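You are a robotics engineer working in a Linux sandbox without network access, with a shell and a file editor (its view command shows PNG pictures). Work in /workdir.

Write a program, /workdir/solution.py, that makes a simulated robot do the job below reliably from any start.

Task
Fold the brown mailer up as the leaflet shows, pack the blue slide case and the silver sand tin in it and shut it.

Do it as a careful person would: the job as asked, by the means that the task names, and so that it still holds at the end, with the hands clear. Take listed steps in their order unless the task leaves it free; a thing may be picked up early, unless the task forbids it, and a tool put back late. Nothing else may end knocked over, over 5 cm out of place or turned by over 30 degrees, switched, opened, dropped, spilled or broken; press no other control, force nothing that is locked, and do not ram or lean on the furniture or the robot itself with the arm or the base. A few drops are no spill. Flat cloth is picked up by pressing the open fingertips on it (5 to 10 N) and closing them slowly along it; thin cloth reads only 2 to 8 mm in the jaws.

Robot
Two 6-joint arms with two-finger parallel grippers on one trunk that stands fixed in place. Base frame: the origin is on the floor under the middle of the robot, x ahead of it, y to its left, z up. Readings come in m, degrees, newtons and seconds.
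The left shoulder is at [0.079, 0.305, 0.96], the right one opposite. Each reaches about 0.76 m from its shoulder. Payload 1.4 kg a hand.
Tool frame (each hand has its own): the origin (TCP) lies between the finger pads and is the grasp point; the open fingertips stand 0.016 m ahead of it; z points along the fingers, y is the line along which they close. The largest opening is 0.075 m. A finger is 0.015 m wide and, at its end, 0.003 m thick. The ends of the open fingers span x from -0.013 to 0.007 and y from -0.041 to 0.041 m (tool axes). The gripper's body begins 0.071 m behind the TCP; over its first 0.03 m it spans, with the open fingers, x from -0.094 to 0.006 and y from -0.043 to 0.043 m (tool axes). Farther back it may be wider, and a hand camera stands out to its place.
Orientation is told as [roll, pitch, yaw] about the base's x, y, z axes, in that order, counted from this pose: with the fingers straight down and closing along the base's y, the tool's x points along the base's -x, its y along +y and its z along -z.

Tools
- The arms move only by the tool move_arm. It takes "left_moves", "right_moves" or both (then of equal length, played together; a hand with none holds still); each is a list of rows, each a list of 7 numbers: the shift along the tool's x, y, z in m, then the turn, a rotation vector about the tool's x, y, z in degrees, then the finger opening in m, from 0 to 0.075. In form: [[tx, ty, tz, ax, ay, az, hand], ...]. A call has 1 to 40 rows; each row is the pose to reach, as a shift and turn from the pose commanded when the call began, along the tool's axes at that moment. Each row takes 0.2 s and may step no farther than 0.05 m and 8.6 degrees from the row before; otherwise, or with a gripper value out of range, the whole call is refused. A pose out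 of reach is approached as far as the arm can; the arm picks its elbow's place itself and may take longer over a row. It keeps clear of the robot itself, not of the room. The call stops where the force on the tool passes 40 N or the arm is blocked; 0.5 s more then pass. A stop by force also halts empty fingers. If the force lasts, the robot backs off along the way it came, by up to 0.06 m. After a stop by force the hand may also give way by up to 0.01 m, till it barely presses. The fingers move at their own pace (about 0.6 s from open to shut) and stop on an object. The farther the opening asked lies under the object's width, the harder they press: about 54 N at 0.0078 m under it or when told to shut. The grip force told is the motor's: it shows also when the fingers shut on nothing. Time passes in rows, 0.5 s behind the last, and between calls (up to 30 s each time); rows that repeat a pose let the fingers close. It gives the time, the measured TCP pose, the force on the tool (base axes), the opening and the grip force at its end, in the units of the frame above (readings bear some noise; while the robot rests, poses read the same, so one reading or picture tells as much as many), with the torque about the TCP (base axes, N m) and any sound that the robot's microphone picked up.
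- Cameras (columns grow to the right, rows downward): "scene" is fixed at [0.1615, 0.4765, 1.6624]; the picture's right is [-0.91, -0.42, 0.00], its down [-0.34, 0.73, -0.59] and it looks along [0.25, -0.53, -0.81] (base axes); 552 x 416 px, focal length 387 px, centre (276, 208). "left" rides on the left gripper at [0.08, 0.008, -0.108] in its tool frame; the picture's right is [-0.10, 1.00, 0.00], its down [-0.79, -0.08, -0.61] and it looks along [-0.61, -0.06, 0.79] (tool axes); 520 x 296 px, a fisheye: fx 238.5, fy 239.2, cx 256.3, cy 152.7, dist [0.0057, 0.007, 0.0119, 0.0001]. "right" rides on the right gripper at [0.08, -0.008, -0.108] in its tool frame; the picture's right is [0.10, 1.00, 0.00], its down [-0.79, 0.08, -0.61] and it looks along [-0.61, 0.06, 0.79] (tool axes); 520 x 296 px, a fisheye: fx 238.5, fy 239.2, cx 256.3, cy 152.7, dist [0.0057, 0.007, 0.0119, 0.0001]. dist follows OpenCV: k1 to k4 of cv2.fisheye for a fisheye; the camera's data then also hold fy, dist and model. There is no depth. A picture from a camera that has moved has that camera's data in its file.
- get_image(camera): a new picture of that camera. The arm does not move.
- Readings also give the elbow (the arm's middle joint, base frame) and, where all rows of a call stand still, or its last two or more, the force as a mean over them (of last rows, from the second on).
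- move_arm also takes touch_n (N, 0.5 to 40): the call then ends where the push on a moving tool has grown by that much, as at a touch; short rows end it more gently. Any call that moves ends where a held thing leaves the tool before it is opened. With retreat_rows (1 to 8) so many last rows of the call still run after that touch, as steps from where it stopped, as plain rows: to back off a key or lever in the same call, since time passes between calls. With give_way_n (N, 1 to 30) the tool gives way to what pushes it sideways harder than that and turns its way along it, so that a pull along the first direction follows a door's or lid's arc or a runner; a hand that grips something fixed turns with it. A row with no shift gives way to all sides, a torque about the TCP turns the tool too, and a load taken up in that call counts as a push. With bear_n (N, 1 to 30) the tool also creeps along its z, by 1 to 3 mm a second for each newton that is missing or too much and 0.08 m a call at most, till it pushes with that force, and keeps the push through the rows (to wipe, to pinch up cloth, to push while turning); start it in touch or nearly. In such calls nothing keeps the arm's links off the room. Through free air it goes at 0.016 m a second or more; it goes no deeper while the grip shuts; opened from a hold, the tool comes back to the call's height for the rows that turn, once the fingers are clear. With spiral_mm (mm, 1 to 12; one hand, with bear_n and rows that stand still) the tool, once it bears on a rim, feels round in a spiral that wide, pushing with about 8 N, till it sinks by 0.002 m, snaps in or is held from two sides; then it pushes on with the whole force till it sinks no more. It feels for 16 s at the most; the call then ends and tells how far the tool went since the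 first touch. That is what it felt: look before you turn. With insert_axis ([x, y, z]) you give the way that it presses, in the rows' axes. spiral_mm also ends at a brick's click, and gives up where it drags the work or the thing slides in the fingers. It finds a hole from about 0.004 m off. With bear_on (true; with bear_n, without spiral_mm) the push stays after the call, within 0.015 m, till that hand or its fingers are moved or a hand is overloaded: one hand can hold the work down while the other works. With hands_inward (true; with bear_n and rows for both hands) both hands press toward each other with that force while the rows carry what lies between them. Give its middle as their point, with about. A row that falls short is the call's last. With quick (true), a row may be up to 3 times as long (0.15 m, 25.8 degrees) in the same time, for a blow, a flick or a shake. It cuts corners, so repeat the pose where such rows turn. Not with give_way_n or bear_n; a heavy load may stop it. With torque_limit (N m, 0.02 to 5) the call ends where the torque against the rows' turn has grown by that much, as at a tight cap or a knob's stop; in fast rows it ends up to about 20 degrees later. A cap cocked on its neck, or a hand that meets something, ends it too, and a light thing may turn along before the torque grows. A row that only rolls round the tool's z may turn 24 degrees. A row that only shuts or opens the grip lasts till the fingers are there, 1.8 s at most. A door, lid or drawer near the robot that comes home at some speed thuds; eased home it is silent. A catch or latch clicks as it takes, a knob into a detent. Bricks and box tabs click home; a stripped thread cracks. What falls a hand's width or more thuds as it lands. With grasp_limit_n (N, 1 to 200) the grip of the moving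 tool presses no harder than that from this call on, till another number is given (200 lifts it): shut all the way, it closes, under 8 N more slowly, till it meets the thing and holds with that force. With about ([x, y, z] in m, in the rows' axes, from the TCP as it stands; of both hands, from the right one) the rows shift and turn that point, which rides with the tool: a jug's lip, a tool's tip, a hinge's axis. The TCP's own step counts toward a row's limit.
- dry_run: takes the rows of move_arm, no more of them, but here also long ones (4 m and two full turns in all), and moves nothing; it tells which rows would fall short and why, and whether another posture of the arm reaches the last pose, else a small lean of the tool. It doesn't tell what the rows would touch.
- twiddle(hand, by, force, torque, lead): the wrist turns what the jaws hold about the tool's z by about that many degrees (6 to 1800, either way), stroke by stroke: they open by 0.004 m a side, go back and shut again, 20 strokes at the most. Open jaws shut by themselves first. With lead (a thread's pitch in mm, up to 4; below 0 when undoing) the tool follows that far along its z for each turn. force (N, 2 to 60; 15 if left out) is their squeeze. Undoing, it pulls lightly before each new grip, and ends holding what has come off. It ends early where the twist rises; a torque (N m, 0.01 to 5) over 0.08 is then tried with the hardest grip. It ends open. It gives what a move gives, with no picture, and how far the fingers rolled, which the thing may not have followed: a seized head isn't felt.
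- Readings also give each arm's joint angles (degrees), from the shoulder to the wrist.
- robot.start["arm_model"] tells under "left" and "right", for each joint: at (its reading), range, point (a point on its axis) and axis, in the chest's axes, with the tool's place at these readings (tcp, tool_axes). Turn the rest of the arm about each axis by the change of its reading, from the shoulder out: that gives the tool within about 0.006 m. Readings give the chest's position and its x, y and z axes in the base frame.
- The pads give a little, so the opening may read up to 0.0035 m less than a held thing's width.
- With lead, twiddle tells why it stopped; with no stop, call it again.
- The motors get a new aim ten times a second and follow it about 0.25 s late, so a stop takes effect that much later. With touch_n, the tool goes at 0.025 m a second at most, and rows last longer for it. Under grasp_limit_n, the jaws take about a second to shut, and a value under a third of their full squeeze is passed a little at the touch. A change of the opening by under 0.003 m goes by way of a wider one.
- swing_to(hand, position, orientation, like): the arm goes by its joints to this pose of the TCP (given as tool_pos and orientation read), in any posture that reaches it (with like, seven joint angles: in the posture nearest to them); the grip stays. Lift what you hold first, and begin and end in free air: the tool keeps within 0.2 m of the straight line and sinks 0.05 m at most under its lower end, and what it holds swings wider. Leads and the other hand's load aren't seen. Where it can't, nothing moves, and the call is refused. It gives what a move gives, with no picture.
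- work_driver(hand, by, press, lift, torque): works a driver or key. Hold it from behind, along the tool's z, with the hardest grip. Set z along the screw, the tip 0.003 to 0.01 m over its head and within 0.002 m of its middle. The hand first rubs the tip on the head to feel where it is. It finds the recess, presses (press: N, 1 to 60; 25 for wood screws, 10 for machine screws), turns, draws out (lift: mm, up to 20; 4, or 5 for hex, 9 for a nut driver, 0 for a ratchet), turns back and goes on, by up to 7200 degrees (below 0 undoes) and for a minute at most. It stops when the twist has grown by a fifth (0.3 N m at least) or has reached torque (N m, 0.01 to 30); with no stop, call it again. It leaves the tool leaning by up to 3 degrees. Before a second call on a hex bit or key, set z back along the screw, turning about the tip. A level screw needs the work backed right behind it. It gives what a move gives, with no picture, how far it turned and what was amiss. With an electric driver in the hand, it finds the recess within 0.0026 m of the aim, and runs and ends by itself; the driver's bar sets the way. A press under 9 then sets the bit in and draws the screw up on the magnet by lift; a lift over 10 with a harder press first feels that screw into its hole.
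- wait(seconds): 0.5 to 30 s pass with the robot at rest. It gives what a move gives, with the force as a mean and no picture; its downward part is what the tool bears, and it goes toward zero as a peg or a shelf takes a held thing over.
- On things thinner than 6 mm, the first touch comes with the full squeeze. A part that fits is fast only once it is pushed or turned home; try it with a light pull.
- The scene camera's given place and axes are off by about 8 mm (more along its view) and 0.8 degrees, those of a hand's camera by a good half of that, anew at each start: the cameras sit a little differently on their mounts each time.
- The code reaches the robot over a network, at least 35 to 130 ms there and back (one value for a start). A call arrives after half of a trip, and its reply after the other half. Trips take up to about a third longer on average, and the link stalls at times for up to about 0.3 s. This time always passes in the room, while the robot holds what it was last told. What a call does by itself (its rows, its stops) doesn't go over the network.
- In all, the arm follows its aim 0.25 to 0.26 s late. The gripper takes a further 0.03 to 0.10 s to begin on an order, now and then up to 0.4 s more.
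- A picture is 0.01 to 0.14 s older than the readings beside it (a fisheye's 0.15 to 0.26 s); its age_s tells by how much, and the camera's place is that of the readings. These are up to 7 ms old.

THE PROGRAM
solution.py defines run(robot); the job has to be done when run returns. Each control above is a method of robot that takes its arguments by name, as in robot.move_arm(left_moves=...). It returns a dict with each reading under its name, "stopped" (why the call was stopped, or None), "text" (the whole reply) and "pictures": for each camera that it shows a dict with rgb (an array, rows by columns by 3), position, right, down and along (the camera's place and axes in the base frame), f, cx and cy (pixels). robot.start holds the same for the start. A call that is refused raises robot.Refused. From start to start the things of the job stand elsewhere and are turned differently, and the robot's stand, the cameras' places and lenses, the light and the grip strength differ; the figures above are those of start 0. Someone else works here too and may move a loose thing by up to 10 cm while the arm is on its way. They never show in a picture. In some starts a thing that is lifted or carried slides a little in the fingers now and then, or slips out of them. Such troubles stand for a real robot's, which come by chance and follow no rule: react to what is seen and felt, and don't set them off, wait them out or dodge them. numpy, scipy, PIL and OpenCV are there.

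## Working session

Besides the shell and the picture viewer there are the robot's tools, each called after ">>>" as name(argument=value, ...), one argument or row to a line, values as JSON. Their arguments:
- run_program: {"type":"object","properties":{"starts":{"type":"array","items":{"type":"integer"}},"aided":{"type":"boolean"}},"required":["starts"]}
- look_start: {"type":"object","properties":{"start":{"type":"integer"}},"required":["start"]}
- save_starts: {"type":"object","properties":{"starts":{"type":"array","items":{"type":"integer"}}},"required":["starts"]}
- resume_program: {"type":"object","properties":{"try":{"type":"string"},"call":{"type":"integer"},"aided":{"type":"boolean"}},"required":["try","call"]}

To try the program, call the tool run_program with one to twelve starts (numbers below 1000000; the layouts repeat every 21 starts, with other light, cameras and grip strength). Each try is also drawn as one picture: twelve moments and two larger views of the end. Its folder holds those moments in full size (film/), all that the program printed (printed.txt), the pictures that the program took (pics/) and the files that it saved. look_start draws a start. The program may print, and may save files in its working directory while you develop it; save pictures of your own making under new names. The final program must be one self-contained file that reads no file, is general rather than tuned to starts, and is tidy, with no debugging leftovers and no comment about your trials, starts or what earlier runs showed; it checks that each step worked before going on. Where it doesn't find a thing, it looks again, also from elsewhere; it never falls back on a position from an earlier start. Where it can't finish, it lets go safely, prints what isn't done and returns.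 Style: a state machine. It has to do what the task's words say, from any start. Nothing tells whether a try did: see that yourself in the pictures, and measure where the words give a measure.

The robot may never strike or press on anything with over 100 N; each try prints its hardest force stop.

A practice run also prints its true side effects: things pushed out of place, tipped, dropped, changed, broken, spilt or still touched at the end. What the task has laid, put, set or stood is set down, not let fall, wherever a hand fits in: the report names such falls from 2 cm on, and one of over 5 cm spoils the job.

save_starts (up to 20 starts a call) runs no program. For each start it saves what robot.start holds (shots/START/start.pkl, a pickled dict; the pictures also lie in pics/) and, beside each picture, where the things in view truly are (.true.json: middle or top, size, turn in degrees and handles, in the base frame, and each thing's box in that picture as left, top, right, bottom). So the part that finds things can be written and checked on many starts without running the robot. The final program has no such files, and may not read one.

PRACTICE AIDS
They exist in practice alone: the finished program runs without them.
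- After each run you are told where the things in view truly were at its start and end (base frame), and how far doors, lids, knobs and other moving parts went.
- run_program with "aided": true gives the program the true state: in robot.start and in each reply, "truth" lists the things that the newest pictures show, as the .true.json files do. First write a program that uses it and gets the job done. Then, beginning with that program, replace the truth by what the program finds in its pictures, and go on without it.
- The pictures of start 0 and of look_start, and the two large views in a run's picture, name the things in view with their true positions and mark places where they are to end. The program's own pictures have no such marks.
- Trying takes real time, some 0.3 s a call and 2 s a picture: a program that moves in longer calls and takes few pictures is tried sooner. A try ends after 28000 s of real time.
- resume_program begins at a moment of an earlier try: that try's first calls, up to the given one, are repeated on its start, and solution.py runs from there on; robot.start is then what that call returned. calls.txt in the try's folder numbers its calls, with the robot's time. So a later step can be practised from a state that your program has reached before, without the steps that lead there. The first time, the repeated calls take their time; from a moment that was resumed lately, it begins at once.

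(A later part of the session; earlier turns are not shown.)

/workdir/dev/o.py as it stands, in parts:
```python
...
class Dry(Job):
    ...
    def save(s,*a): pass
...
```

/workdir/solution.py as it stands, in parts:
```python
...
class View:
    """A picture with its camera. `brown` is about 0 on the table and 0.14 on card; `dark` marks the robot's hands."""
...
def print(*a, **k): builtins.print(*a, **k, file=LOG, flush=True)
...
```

```bash
cd /workdir; for s in 34 35; do echo == $s; cat runs/063_start$s/log.txt | head -40; ls runs/063_start$s runs/063_start$s/pics; done; grep -n "def survey" -A75 src/f_job.py
```

```text
== 34
7 TROUBLE the mailer is not in sight | box err -148 9 26.0 
survey: the mailer is not in sight
CHECKPOINT 7survey call 7 t=9 cpu=1 wall=9
10 TROUBLE the mailer is not in sight | box err -148 9 26.0 
survey: the mailer is not in sight
CHECKPOINT 10survey call 10 t=11 cpu=1 wall=12
13 TROUBLE the mailer is not in sight | box err -148 5 26.0 
survey: the mailer is not in sight
CHECKPOINT 13survey call 13 t=13 cpu=1 wall=15
Not done: the mailer is not folded up, the blue slide case is not packed, the silver sand tin is not packed, the lid is not shut.
CHECKPOINT work call 13 t=13 cpu=1 wall=15
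runs/063_start34:
calls.txt
ck_10survey.pkl
ck_13survey.pkl
ck_7survey.pkl
ck_work.pkl
film
film.png
log.txt
pics
printed.txt
shots.pkl
solution.py

runs/063_start34/pics:
000_left.json
000_left.png
000_right.json
000_right.png
000_scene.json
000_scene.png
008_scene.json
008_scene.png
011_scene.json
011_scene.png
014_scene.json
014_scene.png
== 35
7 TROUBLE the mailer is not in sight | box err -1 104 -24.0 
survey: the mailer is not in sight
CHECKPOINT 7survey call 7 t=8 cpu=1 wall=13
10 TROUBLE the mailer is not in sight | box err -1 104 -24.0 
survey: the mailer is not in sight
CHECKPOINT 10survey call 10 t=11 cpu=1 wall=17
13 TROUBLE the mailer is not in sight | box err -1 104 -24.0 
survey: the mailer is not in sight
CHECKPOINT 13survey call 13 t=13 cpu=1 wall=20
Not done: the mailer is not folded up, the blue slide case is not packed, the silver sand tin is not packed, the lid is not shut.
CHECKPOINT work call 13 t=13 cpu=1 wall=20
runs/063_start35:
calls.txt
ck_10survey.pkl
ck_13survey.pkl
ck_7survey.pkl
ck_work.pkl
film
film.png
log.txt
pics
printed.txt
shots.pkl
solution.py

runs/063_start35/pics:
000_left.json
000_left.png
000_right.json
000_right.png
000_scene.json
000_scene.png
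008_scene.json
008_scene.png
011_scene.json
011_scene.png
014_scene.json
014_scene.png
32:    def survey(self):
33-        for hand in HANDS:
34-            self.grip(hand, OPEN)
35-        for hand in sorted(HANDS, key=lambda hand: -abs(self.read_pose(hand)[0][1])):
36-            self.rest(hand)
37-        view = self.picture('scene')
38-        found, match = search_mailer(view, Mailer(400, 0, 0), np.arange(0, 360, 4))
39-        self.belief = Belief()
40-        self.belief.mean[PLACE] = found.x, found.y, found.yaw
41-        if self.belief.observe(view) < 0.5:
42-            raise Trouble('the mailer is not in sight')
43-        self.mailer, views = self.belief.mailer(), [view]
44-        for hand in HANDS:
45-            seen = 0
46-            for q in self.viewpoints(hand):
47-                self.fly(hand, (*forward(hand, q)[:2], None))
48-                seen += self.look(hand, search=seen < 2) > 0.6
49-                views.append(self.view)
50-            self.rest(hand)
51-            views.append(self.picture(hand))
52-            if seen < 3:
53-                raise Trouble(f'the {hand} camera does not find the mailer')
54-        views = [self.belief.corrected(view)[0] for view in views]
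55-        self.table, self.others['leaflet'] = table_and_leaflet(views)
56-        self.foot = self.others['leaflet'][:, 0].min()
57-        for name in SIZE:
58-            if not any(self.notice(name, view) for view in views):
59-                self.seek(name)
60-
61-    def viewpoints(self, hand, count=5):
62-        """Postures as unlike as can be from which a hand's camera overlooks the mailer, the highest first."""
63-        obstacles, options = self.obstacles(hand), []
64-        for azimuth, tilt, roll, distance in itertools.product((0, 30, 60, 90), (0, 20, 40, 60), range(0, 360, 45), (270, 330)):
65-            R = self.heading(-SIDE[hand] * azimuth, tilt, roll)
66-            eye = np.array([0, 30, 0]) - R @ SIGHT * distance
67-            q, margin = self.posture(hand, eye, R, CAMERA)
68-            if margin > 6 and q[2] < 155 and eye[2] > 170 and (self.mailer.axes @ eye)[0] < 40 and self.clearance(hand, q, OPEN, obstacles) > 45:
69-                options.append((eye[2], q))
70-        if not options:
71-            raise Trouble(f'the {hand} camera does not get over the mailer')
72-        chosen = [max(options, key=lambda option: option[0])[1]]
73-        while len(chosen) < count:
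74-            chosen.append(max((q for _, q in options), key=lambda q: np.linalg.norm((q - chosen) * [2, 2, 2, 1, 1, 0.6], axis=1).min()))
75-        return chosen[:1] + sorted(chosen[1:], key=lambda q: q[5] * np.sign(chosen[0][5]), reverse=True)
76-
77-
78-    # ------------------------------------------------------------ the things to pack
79-    def notice(self, name, view, near=None):
80-        """Find an item in a view, anywhere on the table or near a place, and note where it lies."""
81-        middle, half = (self.table.mean(0), np.diff(self.table, axis=0)[0] / 2) if near is None else (near[:2], (130, 130))
82-        score, pose = find_item(view, name, middle, half)
83-        if score < PLAIN[name] + 0.05 * (near is None):
84-            return False
85-        self.lay(name, pose)
86-        return True
87-
88-    def lay(self, name, pose):
89-        top = np.mgrid[-0.5:0.5:7j, -0.5:0.5:5j, 1:2].reshape(3, -1).T
90-        top = top[np.hypot(top[:, 0], top[:, 1]) < 0.51] if name == TIN else top
91-        self.items[name], self.others[name] = pose, top * SIZE[name] @ rotv(UP, pose[2]).T + [*pose[:2], TABLE]
92-
93-    def spy(self, name, camera, near=None):
94-        self.look(camera)
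95-        return self.notice(name, self.belief.corrected(self.view)[0], near)
96-
97-    def seek(self, name):
98-        for hand in HANDS:
99-            self.rest(hand)
100-        if self.spy(name, 'scene'):
101-            return
102-        for azimuth, hand in itertools.product((0, -45, 45, -80), HANDS):
103-            self.rest(hand, azimuth * SIDE[hand])
104-            if self.spy(name, hand):
105-                return
106-        raise Trouble(f'the {name} is not in sight')
107-
```

```bash
cd /workdir; cat src/c_vis.py
```

```text
# ---------------------------------------------------------------- pictures
class View:
    """A picture with its camera. `brown` is about 0 on the table and 0.14 on card; `dark` marks the robot's hands."""

    def __init__(self, picture, tone=None, mailer=None):
        self.rgb = np.asarray(picture['rgb'])[..., :3]
        u, _, vt = np.linalg.svd(np.array([picture['right'], picture['down'], picture['along']], float).T)
        self.R = u @ vt
        self.p = np.array(picture['position'], float) * 1000
        self.f = np.array([picture['f'], picture.get('fy', picture['f'])], float)
        self.c = np.array([picture['cx'], picture['cy']], float)
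        self.k = np.array(picture['dist'], float) if picture.get('model') == 'fisheye' else None
        self.pivot, self.hand, self.joints = self.p, None, None
        rgb = cv2.GaussianBlur(self.rgb.astype(np.float32), (0, 0), 0.7)
        total = rgb.sum(2)
        self.light = np.log(total + 30)
        self.brown = (rgb[..., 0] - rgb[..., 2]) / (total + 30)
        dim = total < 0.5 * np.percentile(total, 75)
        self.tone = self.table_tone(dim, mailer) if tone is None else tone
        self.brown -= self.tone
        dark = dim & (np.abs(self.brown) < 0.07)
        self.dark = cv2.morphologyEx(dark.astype(np.uint8), cv2.MORPH_OPEN, np.ones((4, 4), np.uint8))

    def table_tone(self, dim, mailer):
        P = np.mgrid[360:640:8, -560:560:8, TABLE:TABLE + 1].reshape(3, -1).T
        if mailer is not None:
            P = P[first_hit(*mailer.panels(), self.p, P - self.p)[1] < 0]
        uv = self.project(P)
        column, row = uv[self.inside(uv)].astype(int).T
        values = self.brown[row, column][~dim[row, column]]
        if len(values) < 100:
            raise Trouble('a camera does not see the table')
        return float(np.median(values[np.abs(values - np.percentile(values, 20)) < 0.04]))

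    def lens(self, X):
        if self.k is None:
            return self.c + self.f * X[..., :2] / np.maximum(X[..., 2:], 1.0)
        r = np.hypot(X[..., 0], X[..., 1]) + 1e-9
        t = np.arctan2(r, X[..., 2])
        return self.c + self.f * X[..., :2] * (t * np.polyval([*self.k[::-1], 1], t * t) / r)[..., None]

    def project(self, P):
        return self.lens((P - self.p) @ self.R)

    def rays(self, uv):
        xy = (np.asarray(uv, float) - self.c) / self.f
        r = np.hypot(xy[..., 0], xy[..., 1]) + 1e-9
        t = np.arctan(r) if self.k is None else r
        for _ in range(0 if self.k is None else 6):
            t = r / np.polyval([*self.k[::-1], 1], t * t)
        return np.concatenate([xy * (np.sin(t) / r)[..., None], np.cos(t)[..., None]], -1) @ self.R.T

    def on_plane(self, uv, z):
        d = self.rays(uv)
        return self.p + d * ((z - self.p[2]) / np.minimum(d[..., 2], -1e-3))[..., None]

    def inside(self, uv, margin=0):
        h, w = self.brown.shape
        return (uv[..., 0] >= margin) & (uv[..., 1] >= margin) & (uv[..., 0] <= w - 1 - margin) & (uv[..., 1] <= h - 1 - margin)

    def sample(self, image, uv, border=0.0):
        flat = uv.reshape(-1, 2)
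        return ndimage.map_coordinates(image, [flat[:, 1], flat[:, 0]], order=1, cval=border, output=np.float32).reshape(uv.shape[:-1])

    def moved(self, error):
        """The same picture with its camera shifted by error[:3] (mm) and turned by error[3:] (degrees) about the pivot."""
        other = copy.copy(self)
        turn = turn_by(error[3:])
        other.R = turn @ self.R
        other.pivot = self.pivot + error[:3]
        other.p = other.pivot + turn @ (self.p - self.pivot)
        return other


def panel_stencils():
    """Each panel as a raster of half millimetres, for ray tests."""
    stencils = {}
    for name, (_, _, _, outline) in PANELS.items():
        corner = outline.min(0) - 1
        size = np.ceil((outline.max(0) + 1 - corner) * 2).astype(int) + 1
        raster = np.zeros(size[::-1], np.uint8)
        cv2.fillPoly(raster, [np.round((outline - corner) * 2).astype(np.int32)], 1)
        for slot in SLOTS if name == 'base' else ():
            cv2.fillPoly(raster, [np.round((slot - corner) * 2).astype(np.int32)], 0)
        stencils[name] = (corner, raster > 0)
    return stencils


SLOTS = [np.array(flip([(79.2, 17), (84.2, 17), (84.2, 40), (79.2, 40)], sx, sy)) for sx in (1, -1) for sy in (1, -1)]
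STENCILS = panel_stencils()
NAMES = list(PANELS)


def covers(name, xy):
    corner, raster = STENCILS[name]
    ij = np.clip(np.round((xy - corner) * 2), 0, np.array(raster.shape[::-1]) - 1).astype(int)
    return raster[ij[..., 1], ij[..., 0]]


def edge_points(spacing=6.0):
    """Points along every panel's outline: panel, place, outward direction, and the panel across the crease or -1."""
    rows = []
    for i, (name, (parent, _, _, outline)) in enumerate(PANELS.items()):
        joined = [j for j, n in enumerate(NAMES) if n == parent or PANELS[n][0] == name]
        for loop in [outline] + (SLOTS if name == 'base' else []):
            for a, b in zip(loop, np.roll(loop, -1, 0)):
                length = np.linalg.norm(b - a)
                count = int(length / spacing + 0.3)
                for k in range(count):
                    p = a + (b - a) * (k + 0.5) / count
                    out = np.array([b[1] - a[1], a[0] - b[0]]) / length
                    out *= -1 if covers(name, p + 1.2 * out) else 1
                    across = [j for j in joined if covers(NAMES[j], p + 0.8 * out)]
                    if not across or across[0] < i:
                        rows.append([i, *p, CARD / 2, *out, 0, across[0] if across else -1])
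    rows = np.array(rows)
    return rows[:, 0].astype(int), rows[:, 1:4], rows[:, 4:7], rows[:, 7].astype(int)


EDGE_PANEL, EDGE_AT, EDGE_OUT, EDGE_ACROSS = edge_points()


def lineage(name):
    return [] if name == 'base' else [name] + lineage(PANELS[name][0])


CARRIES = np.array([[crease in lineage(name) for name in NAMES] for crease in CREASES])


class Mailer:
    """Where the mailer lies (mm, degrees; base frame) and how far each crease is bent."""

    def __init__(self, x, y, yaw, angles=None):
        self.x, self.y, self.yaw = x, y, yaw
        self.angles = {name: 0.0 for name in CREASES} | (angles or {})

    @property
    def origin(self):
        return np.array([self.x, self.y, TABLE])

    @property
    def axes(self):
        return rotv(UP, self.yaw)

    def panels(self):
        poses = fold(self.angles)
        return (self.axes @ np.array([poses[n][0] for n in NAMES]),
                np.array([poses[n][1] for n in NAMES]) @ self.axes.T + self.origin)


def first_hit(Rs, ts, eye, directions):
    """Distance along each ray to the nearest panel, and that panel (-1 for none)."""
    depth, which = np.full(len(directions), np.inf), np.full(len(directions), -1)
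    for i, name in enumerate(NAMES):
        start, d = (eye - ts[i]) @ Rs[i], directions @ Rs[i]
        t = (CARD / 2 - start[2]) / np.where(np.abs(d[:, 2]) < 1e-6, 1e-6, d[:, 2])
        hit = (t > 0) & (t < depth) & covers(name, start[:2] + t[:, None] * d[:, :2])
        depth[hit], which[hit] = t[hit], i
    return depth, which


def visible_edges(view, mailer):
    """The edge points that the view should show: index, place, pixel, normal in the picture, and whether they stand against the background."""
    Rs, ts = mailer.panels()
    R = Rs[EDGE_PANEL]
    P = np.einsum('nij,nj->ni', R, EDGE_AT) + ts[EDGE_PANEL]
    out, face = np.einsum('nij,nj->ni', R, EDGE_OUT), R[:, :, 2]
    distance = np.linalg.norm(P - view.p, axis=1)
    sight = (P - view.p) / distance[:, None]
    along = np.cross(out, face)
    across = np.cross(along, sight)
    sine = np.linalg.norm(across, axis=1)
    across *= (np.where((across * out).sum(1) < 0, -1, 1) / np.maximum(sine, 1e-6))[:, None]
    crease = EDGE_ACROSS >= 0
    rim = P + across * (CARD / 2 * np.where(crease, 1.0, np.abs((across * face).sum(1))))[:, None]
    keep = np.flatnonzero(view.inside(view.project(P), 3) & (sine > 0.3) & (sight @ view.R[:, 2] > 0.3))
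    if not len(keep):
        return keep, np.zeros((0, 3)), np.zeros((0, 2)), np.zeros((0, 2)), np.zeros(0, bool)
    P, rim, across, along, distance, sight, crease = (a[keep] for a in (P, rim, across, along, distance, sight, crease))
    gap = np.maximum(3.5, 3.0 * distance / view.f[0])[:, None]
    beyond = P + across * gap - view.p
    free = first_hit(Rs, ts, view.p, sight)[0] > distance - 4
    behind, panel = first_hit(Rs, ts, view.p, beyond / np.linalg.norm(beyond, axis=1)[:, None])
    outline = panel < 0
    bent = np.abs((Rs[panel][:, :, 2] * face[keep]).sum(1)) < 0.85
    good = free & (outline | ((behind > distance - 8) & (bent | (behind > distance + 8))))
    P = np.where(outline[:, None], rim, P)
    uv = view.project(P)
    tangent = view.project(P + along) - uv
    normal = tangent[:, ::-1] * [1, -1] / np.linalg.norm(tangent, axis=1)[:, None]
    normal *= np.sign(((view.project(P + across) - uv) * normal).sum(1))[:, None]
    return keep[good], P[good], uv[good], normal[good], outline[good]


def find_edges(view, uv, normal, outline, reach):
    """For each point: how far along its normal (pixels) the picture shows the edge, and how plainly (0 to 1)."""
    steps = np.arange(-reach - 2, reach + 3)
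    tangent = normal[:, ::-1] * [1, -1]
    at = uv[:, None, None] + steps[None, :, None, None] * normal[:, None, None] + np.array([-1.5, 0, 1.5])[None, None, :, None] * tangent[:, None, None]
    brown, light = view.sample(view.brown, at).mean(2), view.sample(view.light, at).mean(2)
    hidden = ndimage.maximum_filter1d(view.sample(view.dark, at[:, :, 1], 1.0), 7, axis=1)[:, 2:-2] > 0.3
    fall = (brown[:, 1:-3] - brown[:, 3:-1]) / 0.09
    step = np.abs(light[:, 1:-3] - light[:, 3:-1]) / 0.2
    line = (np.minimum(light[:, :-4], light[:, 4:]) - light[:, 2:-2]) / 0.1
    inner = np.maximum(step, line) * (np.minimum(brown[:, :-4], brown[:, 4:]) > 0.09)
    response = np.where(outline[:, None], fall * (brown[:, :-4] > 0.09), inner) * ~hidden
    peak = np.zeros(response.shape, bool)
    peak[:, 1:-1] = (response[:, 1:-1] >= response[:, :-2]) & (response[:, 1:-1] > response[:, 2:])
    rating = np.tanh(1.5 * response) * peak * np.exp(-0.7 * (steps[2:-2] / reach) ** 2)
    best = np.clip(rating.argmax(1), 1, 2 * reach - 1)
    rows = np.arange(len(uv))
    a, b, c = (response[rows, best + k] for k in (-1, 0, 1))
    offset = best - reach + np.clip(0.5 * (a - c) / np.minimum(a - 2 * b + c, -1e-6), -0.5, 0.5)
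    return offset, np.clip((b - 0.2) / 0.4, 0, 1) * peak[rows, best], hidden[:, reach]


def finger_outline():
    """Points on the open fingers' silhouettes as the hand's own camera sees them (tool frame): place, direction, outward."""
    up = np.arange(4.5, 46, 3.0)
    thick = np.interp(up, [4.5, 25.5, 28.5, 31.5, 43.5], [2.8, 6.5, 7.1, 8.2, 13.2])
    slant = np.interp(up, [4.5, 10.5, 16.5, 22.5, 43.5], [-7.4, -13.0, -17.7, -21.7, -34.9])
    lines = [(np.c_[x + 0 * up, s * (37.5 + y + 0 * up), 16 - up], [0, s * out, 0])
             for s in (1, -1) for x, y, out in ((7.0, thick, 1.0), (slant, 0.0, -1.0))]
    return (np.vstack([p for p, _ in lines]), np.vstack([np.gradient(p, axis=0) for p, _ in lines]),
            np.vstack([np.tile(n, (len(up), 1)) for _, n in lines]))


def mount_error(view, tcp, axes):
    """How far a hand's camera sits off its given place (mm, tool axes), from its open fingers; None if they aren't plain."""
    places, directions, outward = finger_outline()
    grey = cv2.GaussianBlur(view.rgb.astype(np.float32).sum(2), (0, 0), 0.6)
    error = np.zeros(3)
    for reach in (18, 10, 5, 3):
        def pixel(step):
            return view.project(tcp + (places + step - error) @ axes.T)
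        uv = pixel(0)
        tangent = pixel(0.1 * directions) - uv
        normal = tangent[:, ::-1] * [1, -1] / np.linalg.norm(tangent, axis=1)[:, None]
        normal *= np.sign(((pixel(outward) - uv) * normal).sum(1))[:, None]
        profile = view.sample(grey, uv[:, None] + np.arange(-reach - 1, reach + 2)[None, :, None] * normal[:, None])
        rise = (profile[:, 2:] - profile[:, :-2]) * (profile[:, :-2] < 330)
        best = np.clip(rise.argmax(1), 1, 2 * reach - 1)
        a, b, c = (rise[np.arange(len(uv)), best + k] for k in (-1, 0, 1))
        offset = best - reach + np.clip(0.5 * (a - c) / np.minimum(a - 2 * b + c, -1e-6), -0.5, 0.5)
        J = np.stack([((pixel(-0.1 * e) - uv) * normal).sum(1) * 10 for e in np.eye(3)], 1)
        move = np.zeros(3)
        for spread in (reach, reach / 2, max(reach / 4, 0.7)):
            w = np.clip((b - 20) / 50, 0, 1) / (1 + ((offset - J @ move) / spread) ** 2) ** 2
            move = np.linalg.solve((J.T * w) @ J + np.eye(3) / 25, J.T @ (w * offset) - error / 25)
        error += move
    return error if (w > 0.3).mean() > 0.6 else None


MAP_STEP = 4.0
MAP = np.mgrid[-200:1000:MAP_STEP, -800:800:MAP_STEP, TABLE:TABLE + 1].transpose(1, 2, 3, 0)[:, :, 0]


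def search_mailer(view, mailer, turns):
    """The place on the whole table where the mailer's silhouette, turned by one of `turns`, matches best, and the match (to 1)."""
    uv = view.project(MAP)
    seen = view.sample(1.0 - view.dark, uv) * ((MAP - view.p) @ view.R[:, 2] > 50)
    card = (np.clip((view.sample(view.brown, uv) - 0.085) / 0.025, -1, 1) * seen).astype(np.float32)
    half, best = 80, (-1.0, mailer)
    card = cv2.copyMakeBorder(card, *[half] * 4, cv2.BORDER_CONSTANT, value=0)
    for turn in turns:
        trial = Mailer(mailer.x, mailer.y, mailer.yaw + turn, mailer.angles)
        shape = np.zeros((2 * half + 1, 2 * half + 1), np.uint8)
        for (_, _, _, outline), R, t in zip(PANELS.values(), *trial.panels()):
            sight = outline @ R[:, :2].T + t - view.p
            shadow = view.p + sight * (TABLE - view.p[2]) / np.minimum(sight[:, 2:], -20) - trial.origin
            cv2.fillPoly(shape, [np.round(shadow[:, 1::-1] / MAP_STEP + half).astype(np.int32)], 1)
        pattern = 2.0 * shape - cv2.dilate(shape, np.ones((13, 13), np.uint8))
        scores = cv2.matchTemplate(card, (pattern / np.abs(pattern).sum()).astype(np.float32), cv2.TM_CCORR)
        i, j = np.unravel_index(scores.argmax(), scores.shape)
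        if scores[i, j] > best[0]:
            best = (float(scores[i, j]), Mailer(*MAP[i, j, :2], trial.yaw, mailer.angles))
    return best[1], best[0]
```

```bash
cd /workdir; cat dev/o.py; cat > /tmp/t.py <<'E'
import sys,json
sys.path.insert(0,'/workdir')
from solution import *
from PIL import Image
ims=[]
for s in (34,35):
    p=json.load(open(f'runs/063_start{s}/pics/008_scene.json')); p['rgb']=np.array(Image.open(f'runs/063_start{s}/pics/008_scene.png'))
    v=View(p); print(v.tone)
    b=np.clip((v.brown+0.05)/0.25*255,0,255).astype(np.uint8)
    ims.append(np.hstack([v.rgb,np.dstack([b]*3)]))
Image.fromarray(np.vstack(ims)).save('pics/a.png')
E
python3 /tmp/t.py
```

```text
import glob, json, pickle, time, os, sys
_src=''.join(open(_f).read() for _f in sorted(glob.glob('/workdir/src/[a-y]_*.py'))); open('/tmp/all.py','w').write(_src); exec(compile(_src,'/tmp/all.py','exec'))
from PIL import Image
np.set_printoptions(precision=1,suppress=True,linewidth=170)
def loadpic(f):
    f=f.replace('.png',''); c=json.load(open(f+'.json')); c['rgb']=np.array(Image.open(f+'.png').convert('RGB')); return c
def draw(view,mailer,sc=1.3):
    im=cv2.resize(view.rgb,None,fx=sc,fy=sc,interpolation=cv2.INTER_CUBIC)
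    idx,P,uv,n,o=visible_edges(view,mailer)
    if len(idx):
        off,pl,hid=find_edges(view,uv,n,o,3)
        for p,oo,f,l,h in zip(uv,o,off,pl,hid):
            col=(120,120,255) if h else ((0,255,0) if oo else (0,255,255)) if (l>0.3 and abs(f)<1.5) else (255,0,0)
            cv2.circle(im,tuple(np.round((p+0.5)*sc-0.5).astype(int)),1,col,-1)
    return im
def sheet(ims,cols,out='/workdir/pics/a.png'):
    h=max(i.shape[0] for i in ims); w=max(i.shape[1] for i in ims); rows=(len(ims)+cols-1)//cols
    W=np.zeros((rows*h,cols*w,3),np.uint8)
    for k,i in enumerate(ims): W[k//cols*h:k//cols*h+i.shape[0],k%cols*w:k%cols*w+i.shape[1]]=i
    Image.fromarray(W).save(out)
def things(k,cam='scene'):
    return {t['name']:t for t in json.load(open(f'/workdir/shots/{k}/pics/000_{cam}.true.json'))['things']}
class FakeRobot:
    """plays moves perfectly; no pictures"""
    def __init__(s,k=6): s.start=pickle.load(open(f'/workdir/shots/{k}/start.pkl','rb'))
    class Refused(Exception): pass
    ang={}
    def swing_to(s,**k): raise s.Refused()
def offline(x,y,yaw,**ang):
    j=Job(FakeRobot()); j.belief.mean[PLACE]=x,y,yaw
    for k,v in ang.items(): j.belief.mean[CREASE[k]]=v
    j.mailer=j.belief.mailer(); return j
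def sketch(j,qs,views=((90,0),(0,0),(0,89.9)),sc=0.9,size=(500,380),c=(0,0,110)):
    """qs: list of (hand,q,opening); box frame"""
    m=j.mailer; loc=lambda P:(P-m.origin)@m.axes; polys=[]; ims=[]
    for n,(Rn,t) in fold(m.angles).items(): polys.append((np.c_[PANELS[n][3],np.full(len(PANELS[n][3]),1.5)]@Rn.T+t,(200,160,100),0))
    for hand,q,g in qs:
        col=(90,90,220) if hand=='left' else (90,200,90); p,R,_=j.belief.true_pose(hand,q)
        for b in hull_points(g).reshape(-1,8,3): polys.append((loc(b@R.T+p),col,1))
        for b in j.limbs(hand,q): polys.append((loc(b[None]),col,2))
    for az,el in views:
        a,e=np.radians([az,el]); d=np.array([np.sin(a)*np.cos(e),-np.cos(a)*np.cos(e),np.sin(e)]); r=np.array([np.cos(a),np.sin(a),0]); u=np.cross(d,r)
        im=np.full((size[1],size[0],3),255,np.uint8)
        for P,col,kind in sorted(polys,key=lambda t:(t[0]@d).mean()):
            Q=P-c; uv=np.c_[size[0]/2+sc*Q@r,size[1]/2-sc*Q@u].astype(np.int32)
            if kind==2: uv=cv2.ellipse2Poly(tuple(map(int,uv[0])),(int(LIMB*sc),)*2,0,0,360,20)
            if kind: uv=cv2.convexHull(uv)
            ov=im.copy(); cv2.fillPoly(ov,[uv],col); im=cv2.addWeighted(im,0.5,ov,0.5,0); cv2.polylines(im,[uv],True,(0,0,0),1)
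        ims.append(im)
    return np.hstack(ims)
def gaps(j,hand,q,g,skip=2,panels=NAMES):
    """nearest (mm, part, panel), leaving out the fingertips"""
    p,R,_=j.belief.true_pose(hand,q); B=hull(g); out=[]; balls=j.limbs(hand,q)
    nm=['body','motor','cam']+['fin%d'%(i//2) for i in range(10)]
    for n,pts,Rn,t in zip(NAMES,PANEL_POINTS,*j.mailer.panels()):
        if n not in panels: continue
        P=pts@Rn.T+t; near=((P-p)@R)[:,None]
        d=np.linalg.norm(np.maximum(np.maximum(B[:,0]-near,near-B[:,1]),0),axis=2).min(0)
        out+=[(round(v),a,n) for i,(v,a) in enumerate(zip(d,nm)) if not 3<=i<3+2*skip]+[(round(cdist(balls,P).min()-LIMB),'arm',n)]
    out.append((round(min((hull_points(g)[:24]@R.T+p)[:,2].min(),balls[:,2].min()-LIMB)-TABLE),'any','table'))
    return sorted(set(out))[:3]
class Dry(Job):
    """plays steps offline; records reach margins"""
    def __init__(s,x,y,yaw,seed=0,**ang):
        Job.__init__(s,FakeRobot()); s.belief.mean[PLACE]=x,y,yaw; s.worst=(99,); s.low=(99,)
        if seed:
            r=np.random.default_rng(seed)
            for h in HANDS: s.belief.mean[ARM[h]]=r.normal(size=len(ARM_SD))*ARM_SD
        for k,v in ang.items(): s.belief.mean[CREASE[k]]=v
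        s.mailer=s.belief.mailer()
        for h in HANDS: s.command[h]=(np.array([300.,420*SIDE[h],930]),aim(0,0,180),OPEN)
    unl={}
    def way(s,h,place,R,force=(0,0,0),grip=None,at=TIP):
        w=Job.way(s,h,place,R,force,grip,at)
        if np.any(force): s.unl[np.round(w[0],3).tobytes()]=Job.way(s,h,place,R,at=at)[:2]
        return w
    def read_pose(s,h): return s.unl.get(np.round(s.command[h][0],3).tobytes(),s.command[h][:2]) if hasattr(s,'command') else Job.read_pose(s,h)
    def opening(s,h): return max(s.command[h][2],2.) if hasattr(s,'command') else OPEN
    def move(s,ways,step=45.,turn=8.,**k):
        for h in ways:
            for row in s.rows(h,ways[h],step,turn):
                q,m=inverse(h,*row[:2]); s.command[h]=row
                if m<s.worst[0]: s.worst=(round(m),h,np.round(q),np.round(s.pose(h)[0]))
        s.clicks+=2
    def look(s,*a,**k): return 1.
    def require(s,**k): pass
    def picture(s,*a): pass
    def say(s,*a,**k): pass
    def save(s,*a): pass
    def wait(s,*a): pass
    def touch_table(s,*a): return 0.
def dry(steps,places,ang={},seeds=(0,1,2,3)):
    for P in places:
        for seed in seeds:
            j=Dry(*P,seed,**ang); out=[]
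            for st in steps.split():
                f,*a=st.split(':'); j.worst=(99,)
                try: getattr(j,f)(*map(eval,a)); out.append('%s %s'%(st,j.worst[0] if j.worst[0]>6 else j.worst))
                except Trouble as e: out.append('%s FAIL %s'%(st,e)); break
            print(P,seed,*out,sep=' | ')
TRAY=dict(front=88,back=84,tuck=16,**{n+k:90 for n in ('outer','top','inner','front_ear','back_ear') for k in '+-'})
def shots(run):
    """[(shot, View, Belief after)] of a run"""
    d=sorted(glob.glob('/workdir/runs/%s*'%run),key=len)[0]; out=[]; files=sorted(glob.glob(d+'/pics/*.png'))
    S=pickle.load(open(d+'/shots.pkl','rb')); files=files[len(files)-len(S):]
    for s,f in zip(S,files):
        assert s['cam'] in f,(s['cam'],f)
        v=View(loadpic(f),s['view']['tone']); v.__dict__.update(s['view']); b=Belief(); b.__dict__.update(s.get('post',s['prior'])); out.append((s,v,b))
    return out
```

View /workdir/pics/a.png

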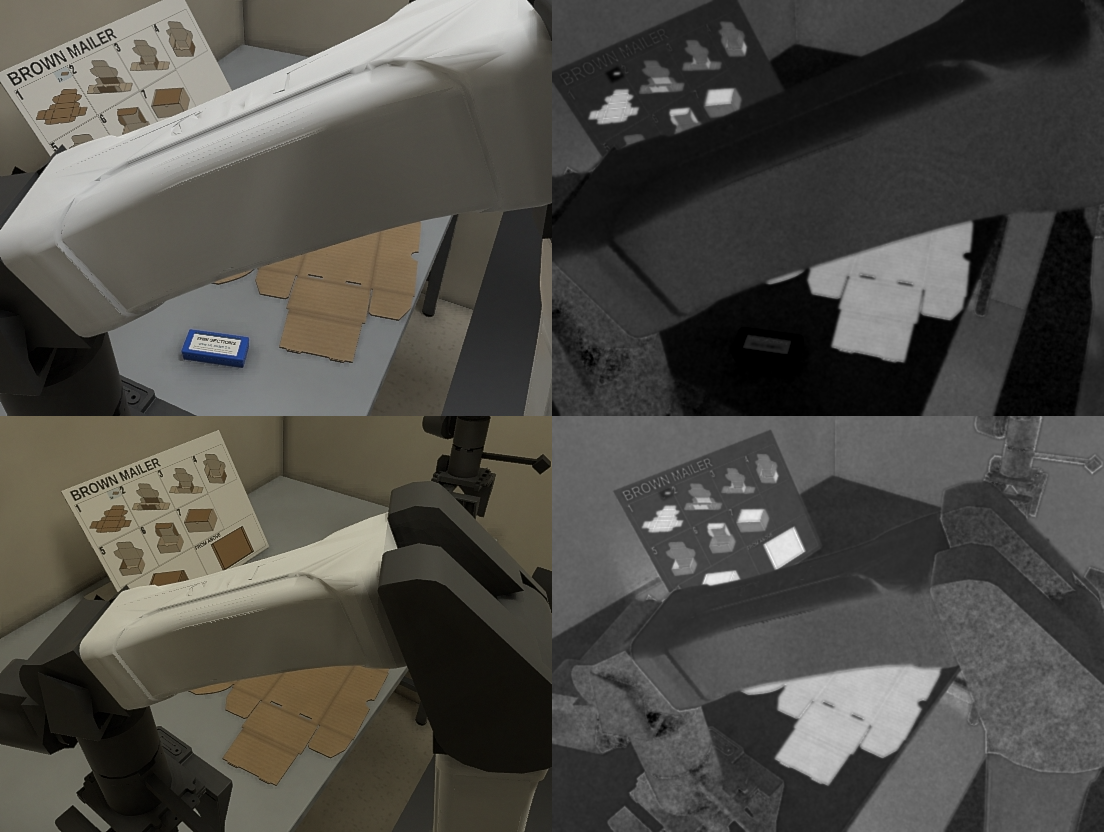

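```bash
cd /workdir; cat src/e_rig.py
```

```text
# ---------------------------------------------------------------- moving and looking
def hull(opening):
    """Boxes (lower and upper corner, tool axes) that enclose a hand."""
    boxes = [[(-94, -43, -101), (6, 43, -71)], [(-80, -36, -200), (-8, 36, -101)], [(0, -22, -130), (96, 22, -96)]]
    for back, thick, low, high in ((-13, 4, 6, 16), (-23, 7, -10, 6), (-35, 13, -27, -10), (-55, 18, -50, -27), (-77, 23, -71, -50)):
        boxes += [[(back, opening / 2, low), (7, opening / 2 + thick, high)], [(back, -opening / 2 - thick, low), (7, -opening / 2, high)]]
    return np.array(boxes, float)


def hull_points(opening, count=2):
    grid = np.mgrid[0:1:count * 1j, 0:1:count * 1j, 0:1:count * 1j].reshape(3, -1).T
    return np.vstack([low + grid * (high - low) for low, high in hull(opening)])


def off_trunk(hand, q, opening):
    """How far a hand stays from the slab that the arms stand on."""
    p, R, _ = forward(hand, q)
    corners = hull_points(opening) @ R.T + p
    return (np.abs(corners) - [164, 440, 895]).max(1).min()


def panel_points(name):
    outline = PANELS[name][3]
    grid = np.mgrid[outline[:, 0].min():outline[:, 0].max():14, outline[:, 1].min():outline[:, 1].max():14].reshape(2, -1).T
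    rim = [np.linspace(a, b, int(np.linalg.norm(b - a) / 14) + 1, endpoint=False) for a, b in zip(outline, np.roll(outline, -1, 0))]
    return np.vstack([grid[covers(name, grid)], *rim]) @ np.eye(2, 3) + UP * CARD / 2


LIMB = 38.0
PANEL_POINTS = [panel_points(name) for name in NAMES]
RAISES = np.array([[0, 0, 0, 0, 0, 0], [0, -8, 0, 8, 0, 0], [0, -18, 2, 14, 0, 0], [0, -25, 22, 0, 0, 0], [0, -35, 5, 10, 0, 0],
                   [0, 0, -25, 22, 0, 0], [0, -12, -30, 38, 0, 0]], float)


class Rig:
    """The robot's arms and cameras, worked in the mailer's frame through what is known of their errors."""

    def __init__(self, robot):
        self.robot, self.reading, self.belief = robot, robot.start, Belief()
        self.command = {hand: (*self.read_pose(hand), min(self.opening(hand), OPEN)) for hand in HANDS}
        self.tones, self.mounts, self.others, self.holds = {}, {hand: [] for hand in HANDS}, {}, {}
        self.mailer, self.view, self.clicks = self.belief.mailer(), None, 0

    def read_pose(self, hand):
        turn = Rot.from_euler('xyz', self.reading[hand + '_orientation'], degrees=True).as_matrix()
        return np.array(self.reading[hand + '_tool_pos']) * 1000, turn @ DOWNWARD

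    def opening(self, hand):
        return self.reading[hand + '_grip_width'] * 1000

    def joints(self, hand):
        return inverse(hand, *self.read_pose(hand))[0]

    def pose(self, hand, at=TIP):
        """Where a point of the tool is, and the tool's axes, in the mailer's frame."""
        p, R, _ = self.belief.true_pose(hand, self.joints(hand))
        return (p + R @ at - self.mailer.origin) @ self.mailer.axes, self.mailer.axes.T @ R

    def force(self, hand, at=TIP):
        """The force that a point of the tool exerts (mailer's frame), from how far the soft joints lag."""
        q, trust = self.joints(hand), np.array([1, 1, 1, 8, 8, 8.0])
        torque = STIFFNESS * np.radians(inverse(hand, *self.command[hand][:2])[0] - q)
        return np.linalg.lstsq(leverage(hand, q, at) * trust[:, None], torque * trust, rcond=None)[0] @ self.mailer.axes

    def posture(self, hand, place, R, at=TIP):
        axes = self.mailer.axes
        return self.belief.joints_for(hand, self.mailer.origin + axes @ (place - R @ at), axes @ R)

    def way(self, hand, place, R, force=(0, 0, 0), grip=None, at=TIP):
        """The command that puts a point of the tool at a place of the mailer's frame, exerting a force there."""
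        q, margin = self.posture(hand, place, R, at)
        if margin < 0:
            raise Trouble(f'the {hand} arm does not reach {np.round(place)}')
        q = q + np.degrees(leverage(hand, q, at) @ self.mailer.axes @ force / STIFFNESS)
        return *forward(hand, np.clip(q, *RANGES.T))[:2], grip

    def rows(self, hand, ways, step, turn):
        rows, (p0, R0, grip) = [], self.command[hand]
        for p, R, opening in ways:
            swing, grip = turn_of(R0.T @ R), grip if opening is None else opening
            count = int(max(np.linalg.norm(p - p0) / step, np.linalg.norm(swing) / turn)) + 1
            rows += [(p0 + (p - p0) * i / count, R0 @ turn_by(swing * i / count), grip) for i in range(1, count + 1)]
            p0, R0 = p, R
        return rows

    def move(self, ways, step=45.0, turn=8.0, hold=0, loose=False, patience=4, **options):
        """Play each hand's list of commands; raises Trouble where the robot stops. With `loose`, card may leave the fingers."""
        rows = {hand: self.rows(hand, ways[hand], step, turn) for hand in ways}
        count = max(map(len, rows.values())) + hold
        rows = {hand: mine + mine[-1:] * (count - len(mine)) for hand, mine in rows.items()}
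        for first in range(0, count, 40):
            moves = {}
            for hand, mine in rows.items():
                p0, R0, _ = self.command[hand]
                moves[hand + '_moves'] = [np.r_[(p - p0) @ R0 / 1000, turn_of(R0.T @ R), grip / 1000].tolist()
                                          for p, R, grip in mine[first:first + 40]]
                self.command[hand] = mine[first:first + 40][-1]
            self.reading = self.robot.move_arm(**moves, **options)
            self.clicks += str(self.reading.get('heard')).count('click')
            short = re.search(r'out of reach.*short by ([\d.]+) m.*', self.reading['text'])
            why = self.reading['stopped'] or short and short[0]
            if why:
                for hand in HANDS if self.reading['stopped'] else rows:
                    self.command[hand] = (*self.read_pose(hand), self.command[hand][2])
                row = re.search(r'row (\d+)', why)
                harmless = loose and 'left the tool' in why if self.reading['stopped'] else len(rows) == 1 and float(short[1]) < 0.012
                if not (harmless and row and patience):
                    raise Trouble(f'the robot stopped: {why}')
                left = {hand: mine[min(first + int(row[1]), count - 1):] for hand, mine in rows.items()}
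                return self.move(left, step, turn, 0, loose, patience - 1, **options)

    def go(self, hand, *ways, **options):
        self.move({hand: ways}, **options)

    def settle(self, hand, place, R, force=(0, 0, 0), at=TIP, **options):
        """Go to a place and make up for the arm's lag; returns the shift that this took."""
        shift = np.zeros(3)
        for _ in range(4):
            self.go(hand, self.way(hand, place + shift, R, force, at=at), **options)
            miss = place - self.pose(hand, at)[0]
            if np.linalg.norm(miss) < 1.3:
                break
            shift = shift + np.clip(miss, -5, 5)
        return shift

    def grip(self, hand, opening, **options):
        self.go(hand, (*self.command[hand][:2], opening), **options)

    def wait(self, seconds):
        self.reading = self.robot.wait(seconds=seconds)

    def limbs(self, hand, q):
        """The middles of balls that enclose the forearm and the wrist with its motor."""
        _, elbow, cuff, wrist, back = skeleton(q)
        balls = np.vstack([np.linspace(elbow, cuff, 7)[2:], (cuff + wrist) / 2, wrist, wrist - 35 * back, wrist - 66 * back]) @ MIRROR[hand]
        (read_p, read_R, _), (p, R, _) = forward(hand, q), self.belief.true_pose(hand, q)
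        return (balls - read_p) @ read_R @ R.T + p

    def obstacles(self, hand, but=None):
        other = OTHER[hand]
        p, R, _ = self.belief.true_pose(other, self.joints(other))
        card = [points @ Rn.T + t for points, Rn, t in zip(PANEL_POINTS, *self.mailer.panels())]
        skin = (self.limbs(other, self.joints(other))[:, None] + LIMB * np.vstack([np.eye(3), -np.eye(3)])).reshape(-1, 3)
        return np.vstack([*card, hull_points(self.opening(other), 3) @ R.T + p, skin, *[points for name, points in self.others.items() if name != but]])

    def clearance(self, hand, q, opening, obstacles, floor=TABLE):
        p, R, _ = self.belief.true_pose(hand, q)
        boxes, corners, near = hull(opening), hull_points(opening) @ R.T + p, (obstacles - p) @ R
        near = near[np.abs(near - [0, 0, -90]).max(1) < 160][:, None]
        gaps = np.linalg.norm(np.maximum(np.maximum(boxes[:, 0] - near, near - boxes[:, 1]), 0), axis=2)
        balls = self.limbs(hand, q)
        arm = min(cdist(balls, obstacles).min(), balls[:, 2].min() - TABLE) - LIMB
        return min(gaps.min(initial=60), corners[:, 2].min() - floor, off_trunk(hand, q, opening), arm)

    def route(self, hand, goal, opening, room=25.0):
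        """Postures from the present one to the goal: straight in the joints where that is clear, else over the top."""
        start, obstacles = inverse(hand, *self.command[hand][:2])[0], self.obstacles(hand)
        ends = [self.clearance(hand, q, opening, obstacles) for q in (start, goal)]
        best = (-np.inf, None)
        for i, j in sorted(np.ndindex(len(RAISES), len(RAISES)), key=sum):
            stops = np.clip([start, start + RAISES[i], goal + RAISES[j], goal], *RANGES.T)
            path = np.vstack([np.linspace(a, b, int(np.abs(b - a).max() / 5) + 2)[1:] for a, b in zip(stops, stops[1:]) if (a != b).any()] or [goal])
            places = np.array([forward(hand, q)[0] for q in (start, *path)])
            gone = np.cumsum(np.linalg.norm(np.diff(places, axis=0), axis=1))
            needed = np.minimum(room, np.minimum(ends[0] + 0.15 * gone, ends[1] + 0.15 * (gone[-1] - gone)))
            spare = np.inf
            for q, need in zip(path, needed):
                spare = min(spare, self.clearance(hand, q, opening, obstacles) - need)
                if spare < best[0]:
                    break
            best = max(best, (spare, path), key=lambda option: option[0])
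            if spare > -3:
                break
        if best[0] < 5 - room:
            raise Trouble(f'the {hand} hand finds no free way')
        return best[1]

    def fly(self, hand, way):
        """Go through free air to a command."""
        grip = self.command[hand][2] if way[2] is None else way[2]
        path = self.route(hand, inverse(hand, *way[:2])[0], grip)
        self.go(hand, *[(*forward(hand, q)[:2], grip) for q in path], hold=1)

    def rest(self, hand, azimuth=0):
        """Take a hand out of the way. Rows are relative, so the command is also set anew there in absolute terms."""
        place, R = np.array([300.0, 420.0 * SIDE[hand], 930.0]), aim(azimuth, 0, 180)
        if np.linalg.norm(self.command[hand][0] - place) > 0.1 or not np.allclose(self.command[hand][1], R, atol=0.01):
            self.fly(hand, (place, R, OPEN))
            angles = Rot.from_matrix(R @ DOWNWARD).as_euler('xyz', degrees=True)
            with contextlib.suppress(self.robot.Refused):
                self.reading = self.robot.swing_to(hand=hand, position=(place / 1000).tolist(), orientation=angles.tolist(),
                                                   like=self.reading[hand + '_joint angles'])

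    def picture(self, camera):
        view = View(self.robot.get_image(camera=camera)['pictures'][camera], self.tones.get(camera), self.mailer if camera in HANDS else None)
        self.tones[camera] = view.tone
        if camera in HANDS:
            view.pivot, axes = self.read_pose(camera)
            view.hand, view.joints = camera, self.joints(camera)
            if self.opening(camera) > OPEN - 1 and len(self.mounts[camera]) < 5:
                self.mounts[camera] += [e for e in [mount_error(view, view.pivot, axes)] if e is not None]
            view.p = view.p + axes @ np.median(self.mounts[camera] or [np.zeros(3)], axis=0)
        return view

    def look(self, camera, search=False):
        """Take a picture and learn from it; with `search`, or where the mailer isn't as expected, seek it all over the table."""
        view = self.picture(camera)
        share = 0.0 if search else self.belief.observe(view)
        if share <= 0.45:
            trial = copy.deepcopy(self.belief)
            found, match = search_mailer(trial.corrected(view)[0], trial.mailer(), np.arange(-40, 41, 4))
            if np.linalg.norm(found.origin - trial.mailer().origin) > 45 or not search:
                trial.loosen(PLACE, [30, 30, 15])
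            share = trial.observe(view, trial.drawn_to(view, found))
            if share > 0.6:
                self.belief = trial
        self.mailer, self.view = self.belief.mailer(), view
        return share

    def see(self, hand, guesses=()):
        """Look before going on, weighing any guesses; raises Trouble where no camera finds the mailer about where it should be."""
        before = self.belief.mean[PLACE].copy()
        if not any(self.look(camera) > 0.45 for camera in (hand, OTHER[hand], 'scene')):
            raise Trouble('the mailer is not in sight')
        if (np.abs(self.belief.mean[PLACE] - before) > [22, 22, 11]).any():
            raise Trouble('the mailer is not where it was')
        if guesses:
            self.recognise([self.view], guesses)

    def recognise(self, views, guesses):
        """Adopt, of several guesses at some creases' angles, the one that fits the views best; returns its share of edges found."""
        trials = []
        for guess in guesses:
            trial = copy.deepcopy(self.belief)
            for name, angle in guess.items():
                trial.assume(CREASE[name], angle, 8)
            trials.append((max([trial.observe(view) for view in views]), trial))
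        share, trial = max(trials, key=lambda option: option[1].score)
        if share > 0.45:
            self.belief, self.mailer = trial, trial.mailer()
        return share

    def require(self, **limits):
        """Raise Trouble unless each of these creases is seen bent by at least so much."""
        for name, least in limits.items():
            if self.mailer.angles[name] < least:
                raise Trouble(f'the crease "{name}" stands at only {self.mailer.angles[name]:.0f} degrees')

    def unsure(self, place=0.0, turn=0.0, **creases):
        """Note that the mailer may have slid and turned by so much, and give creases a new (angle, doubt)."""
        self.belief.loosen(PLACE, [place, place, turn])
        for name, (angle, doubt) in creases.items():
            self.belief.assume(CREASE[name], angle, doubt)
        self.mailer = self.belief.mailer()
```

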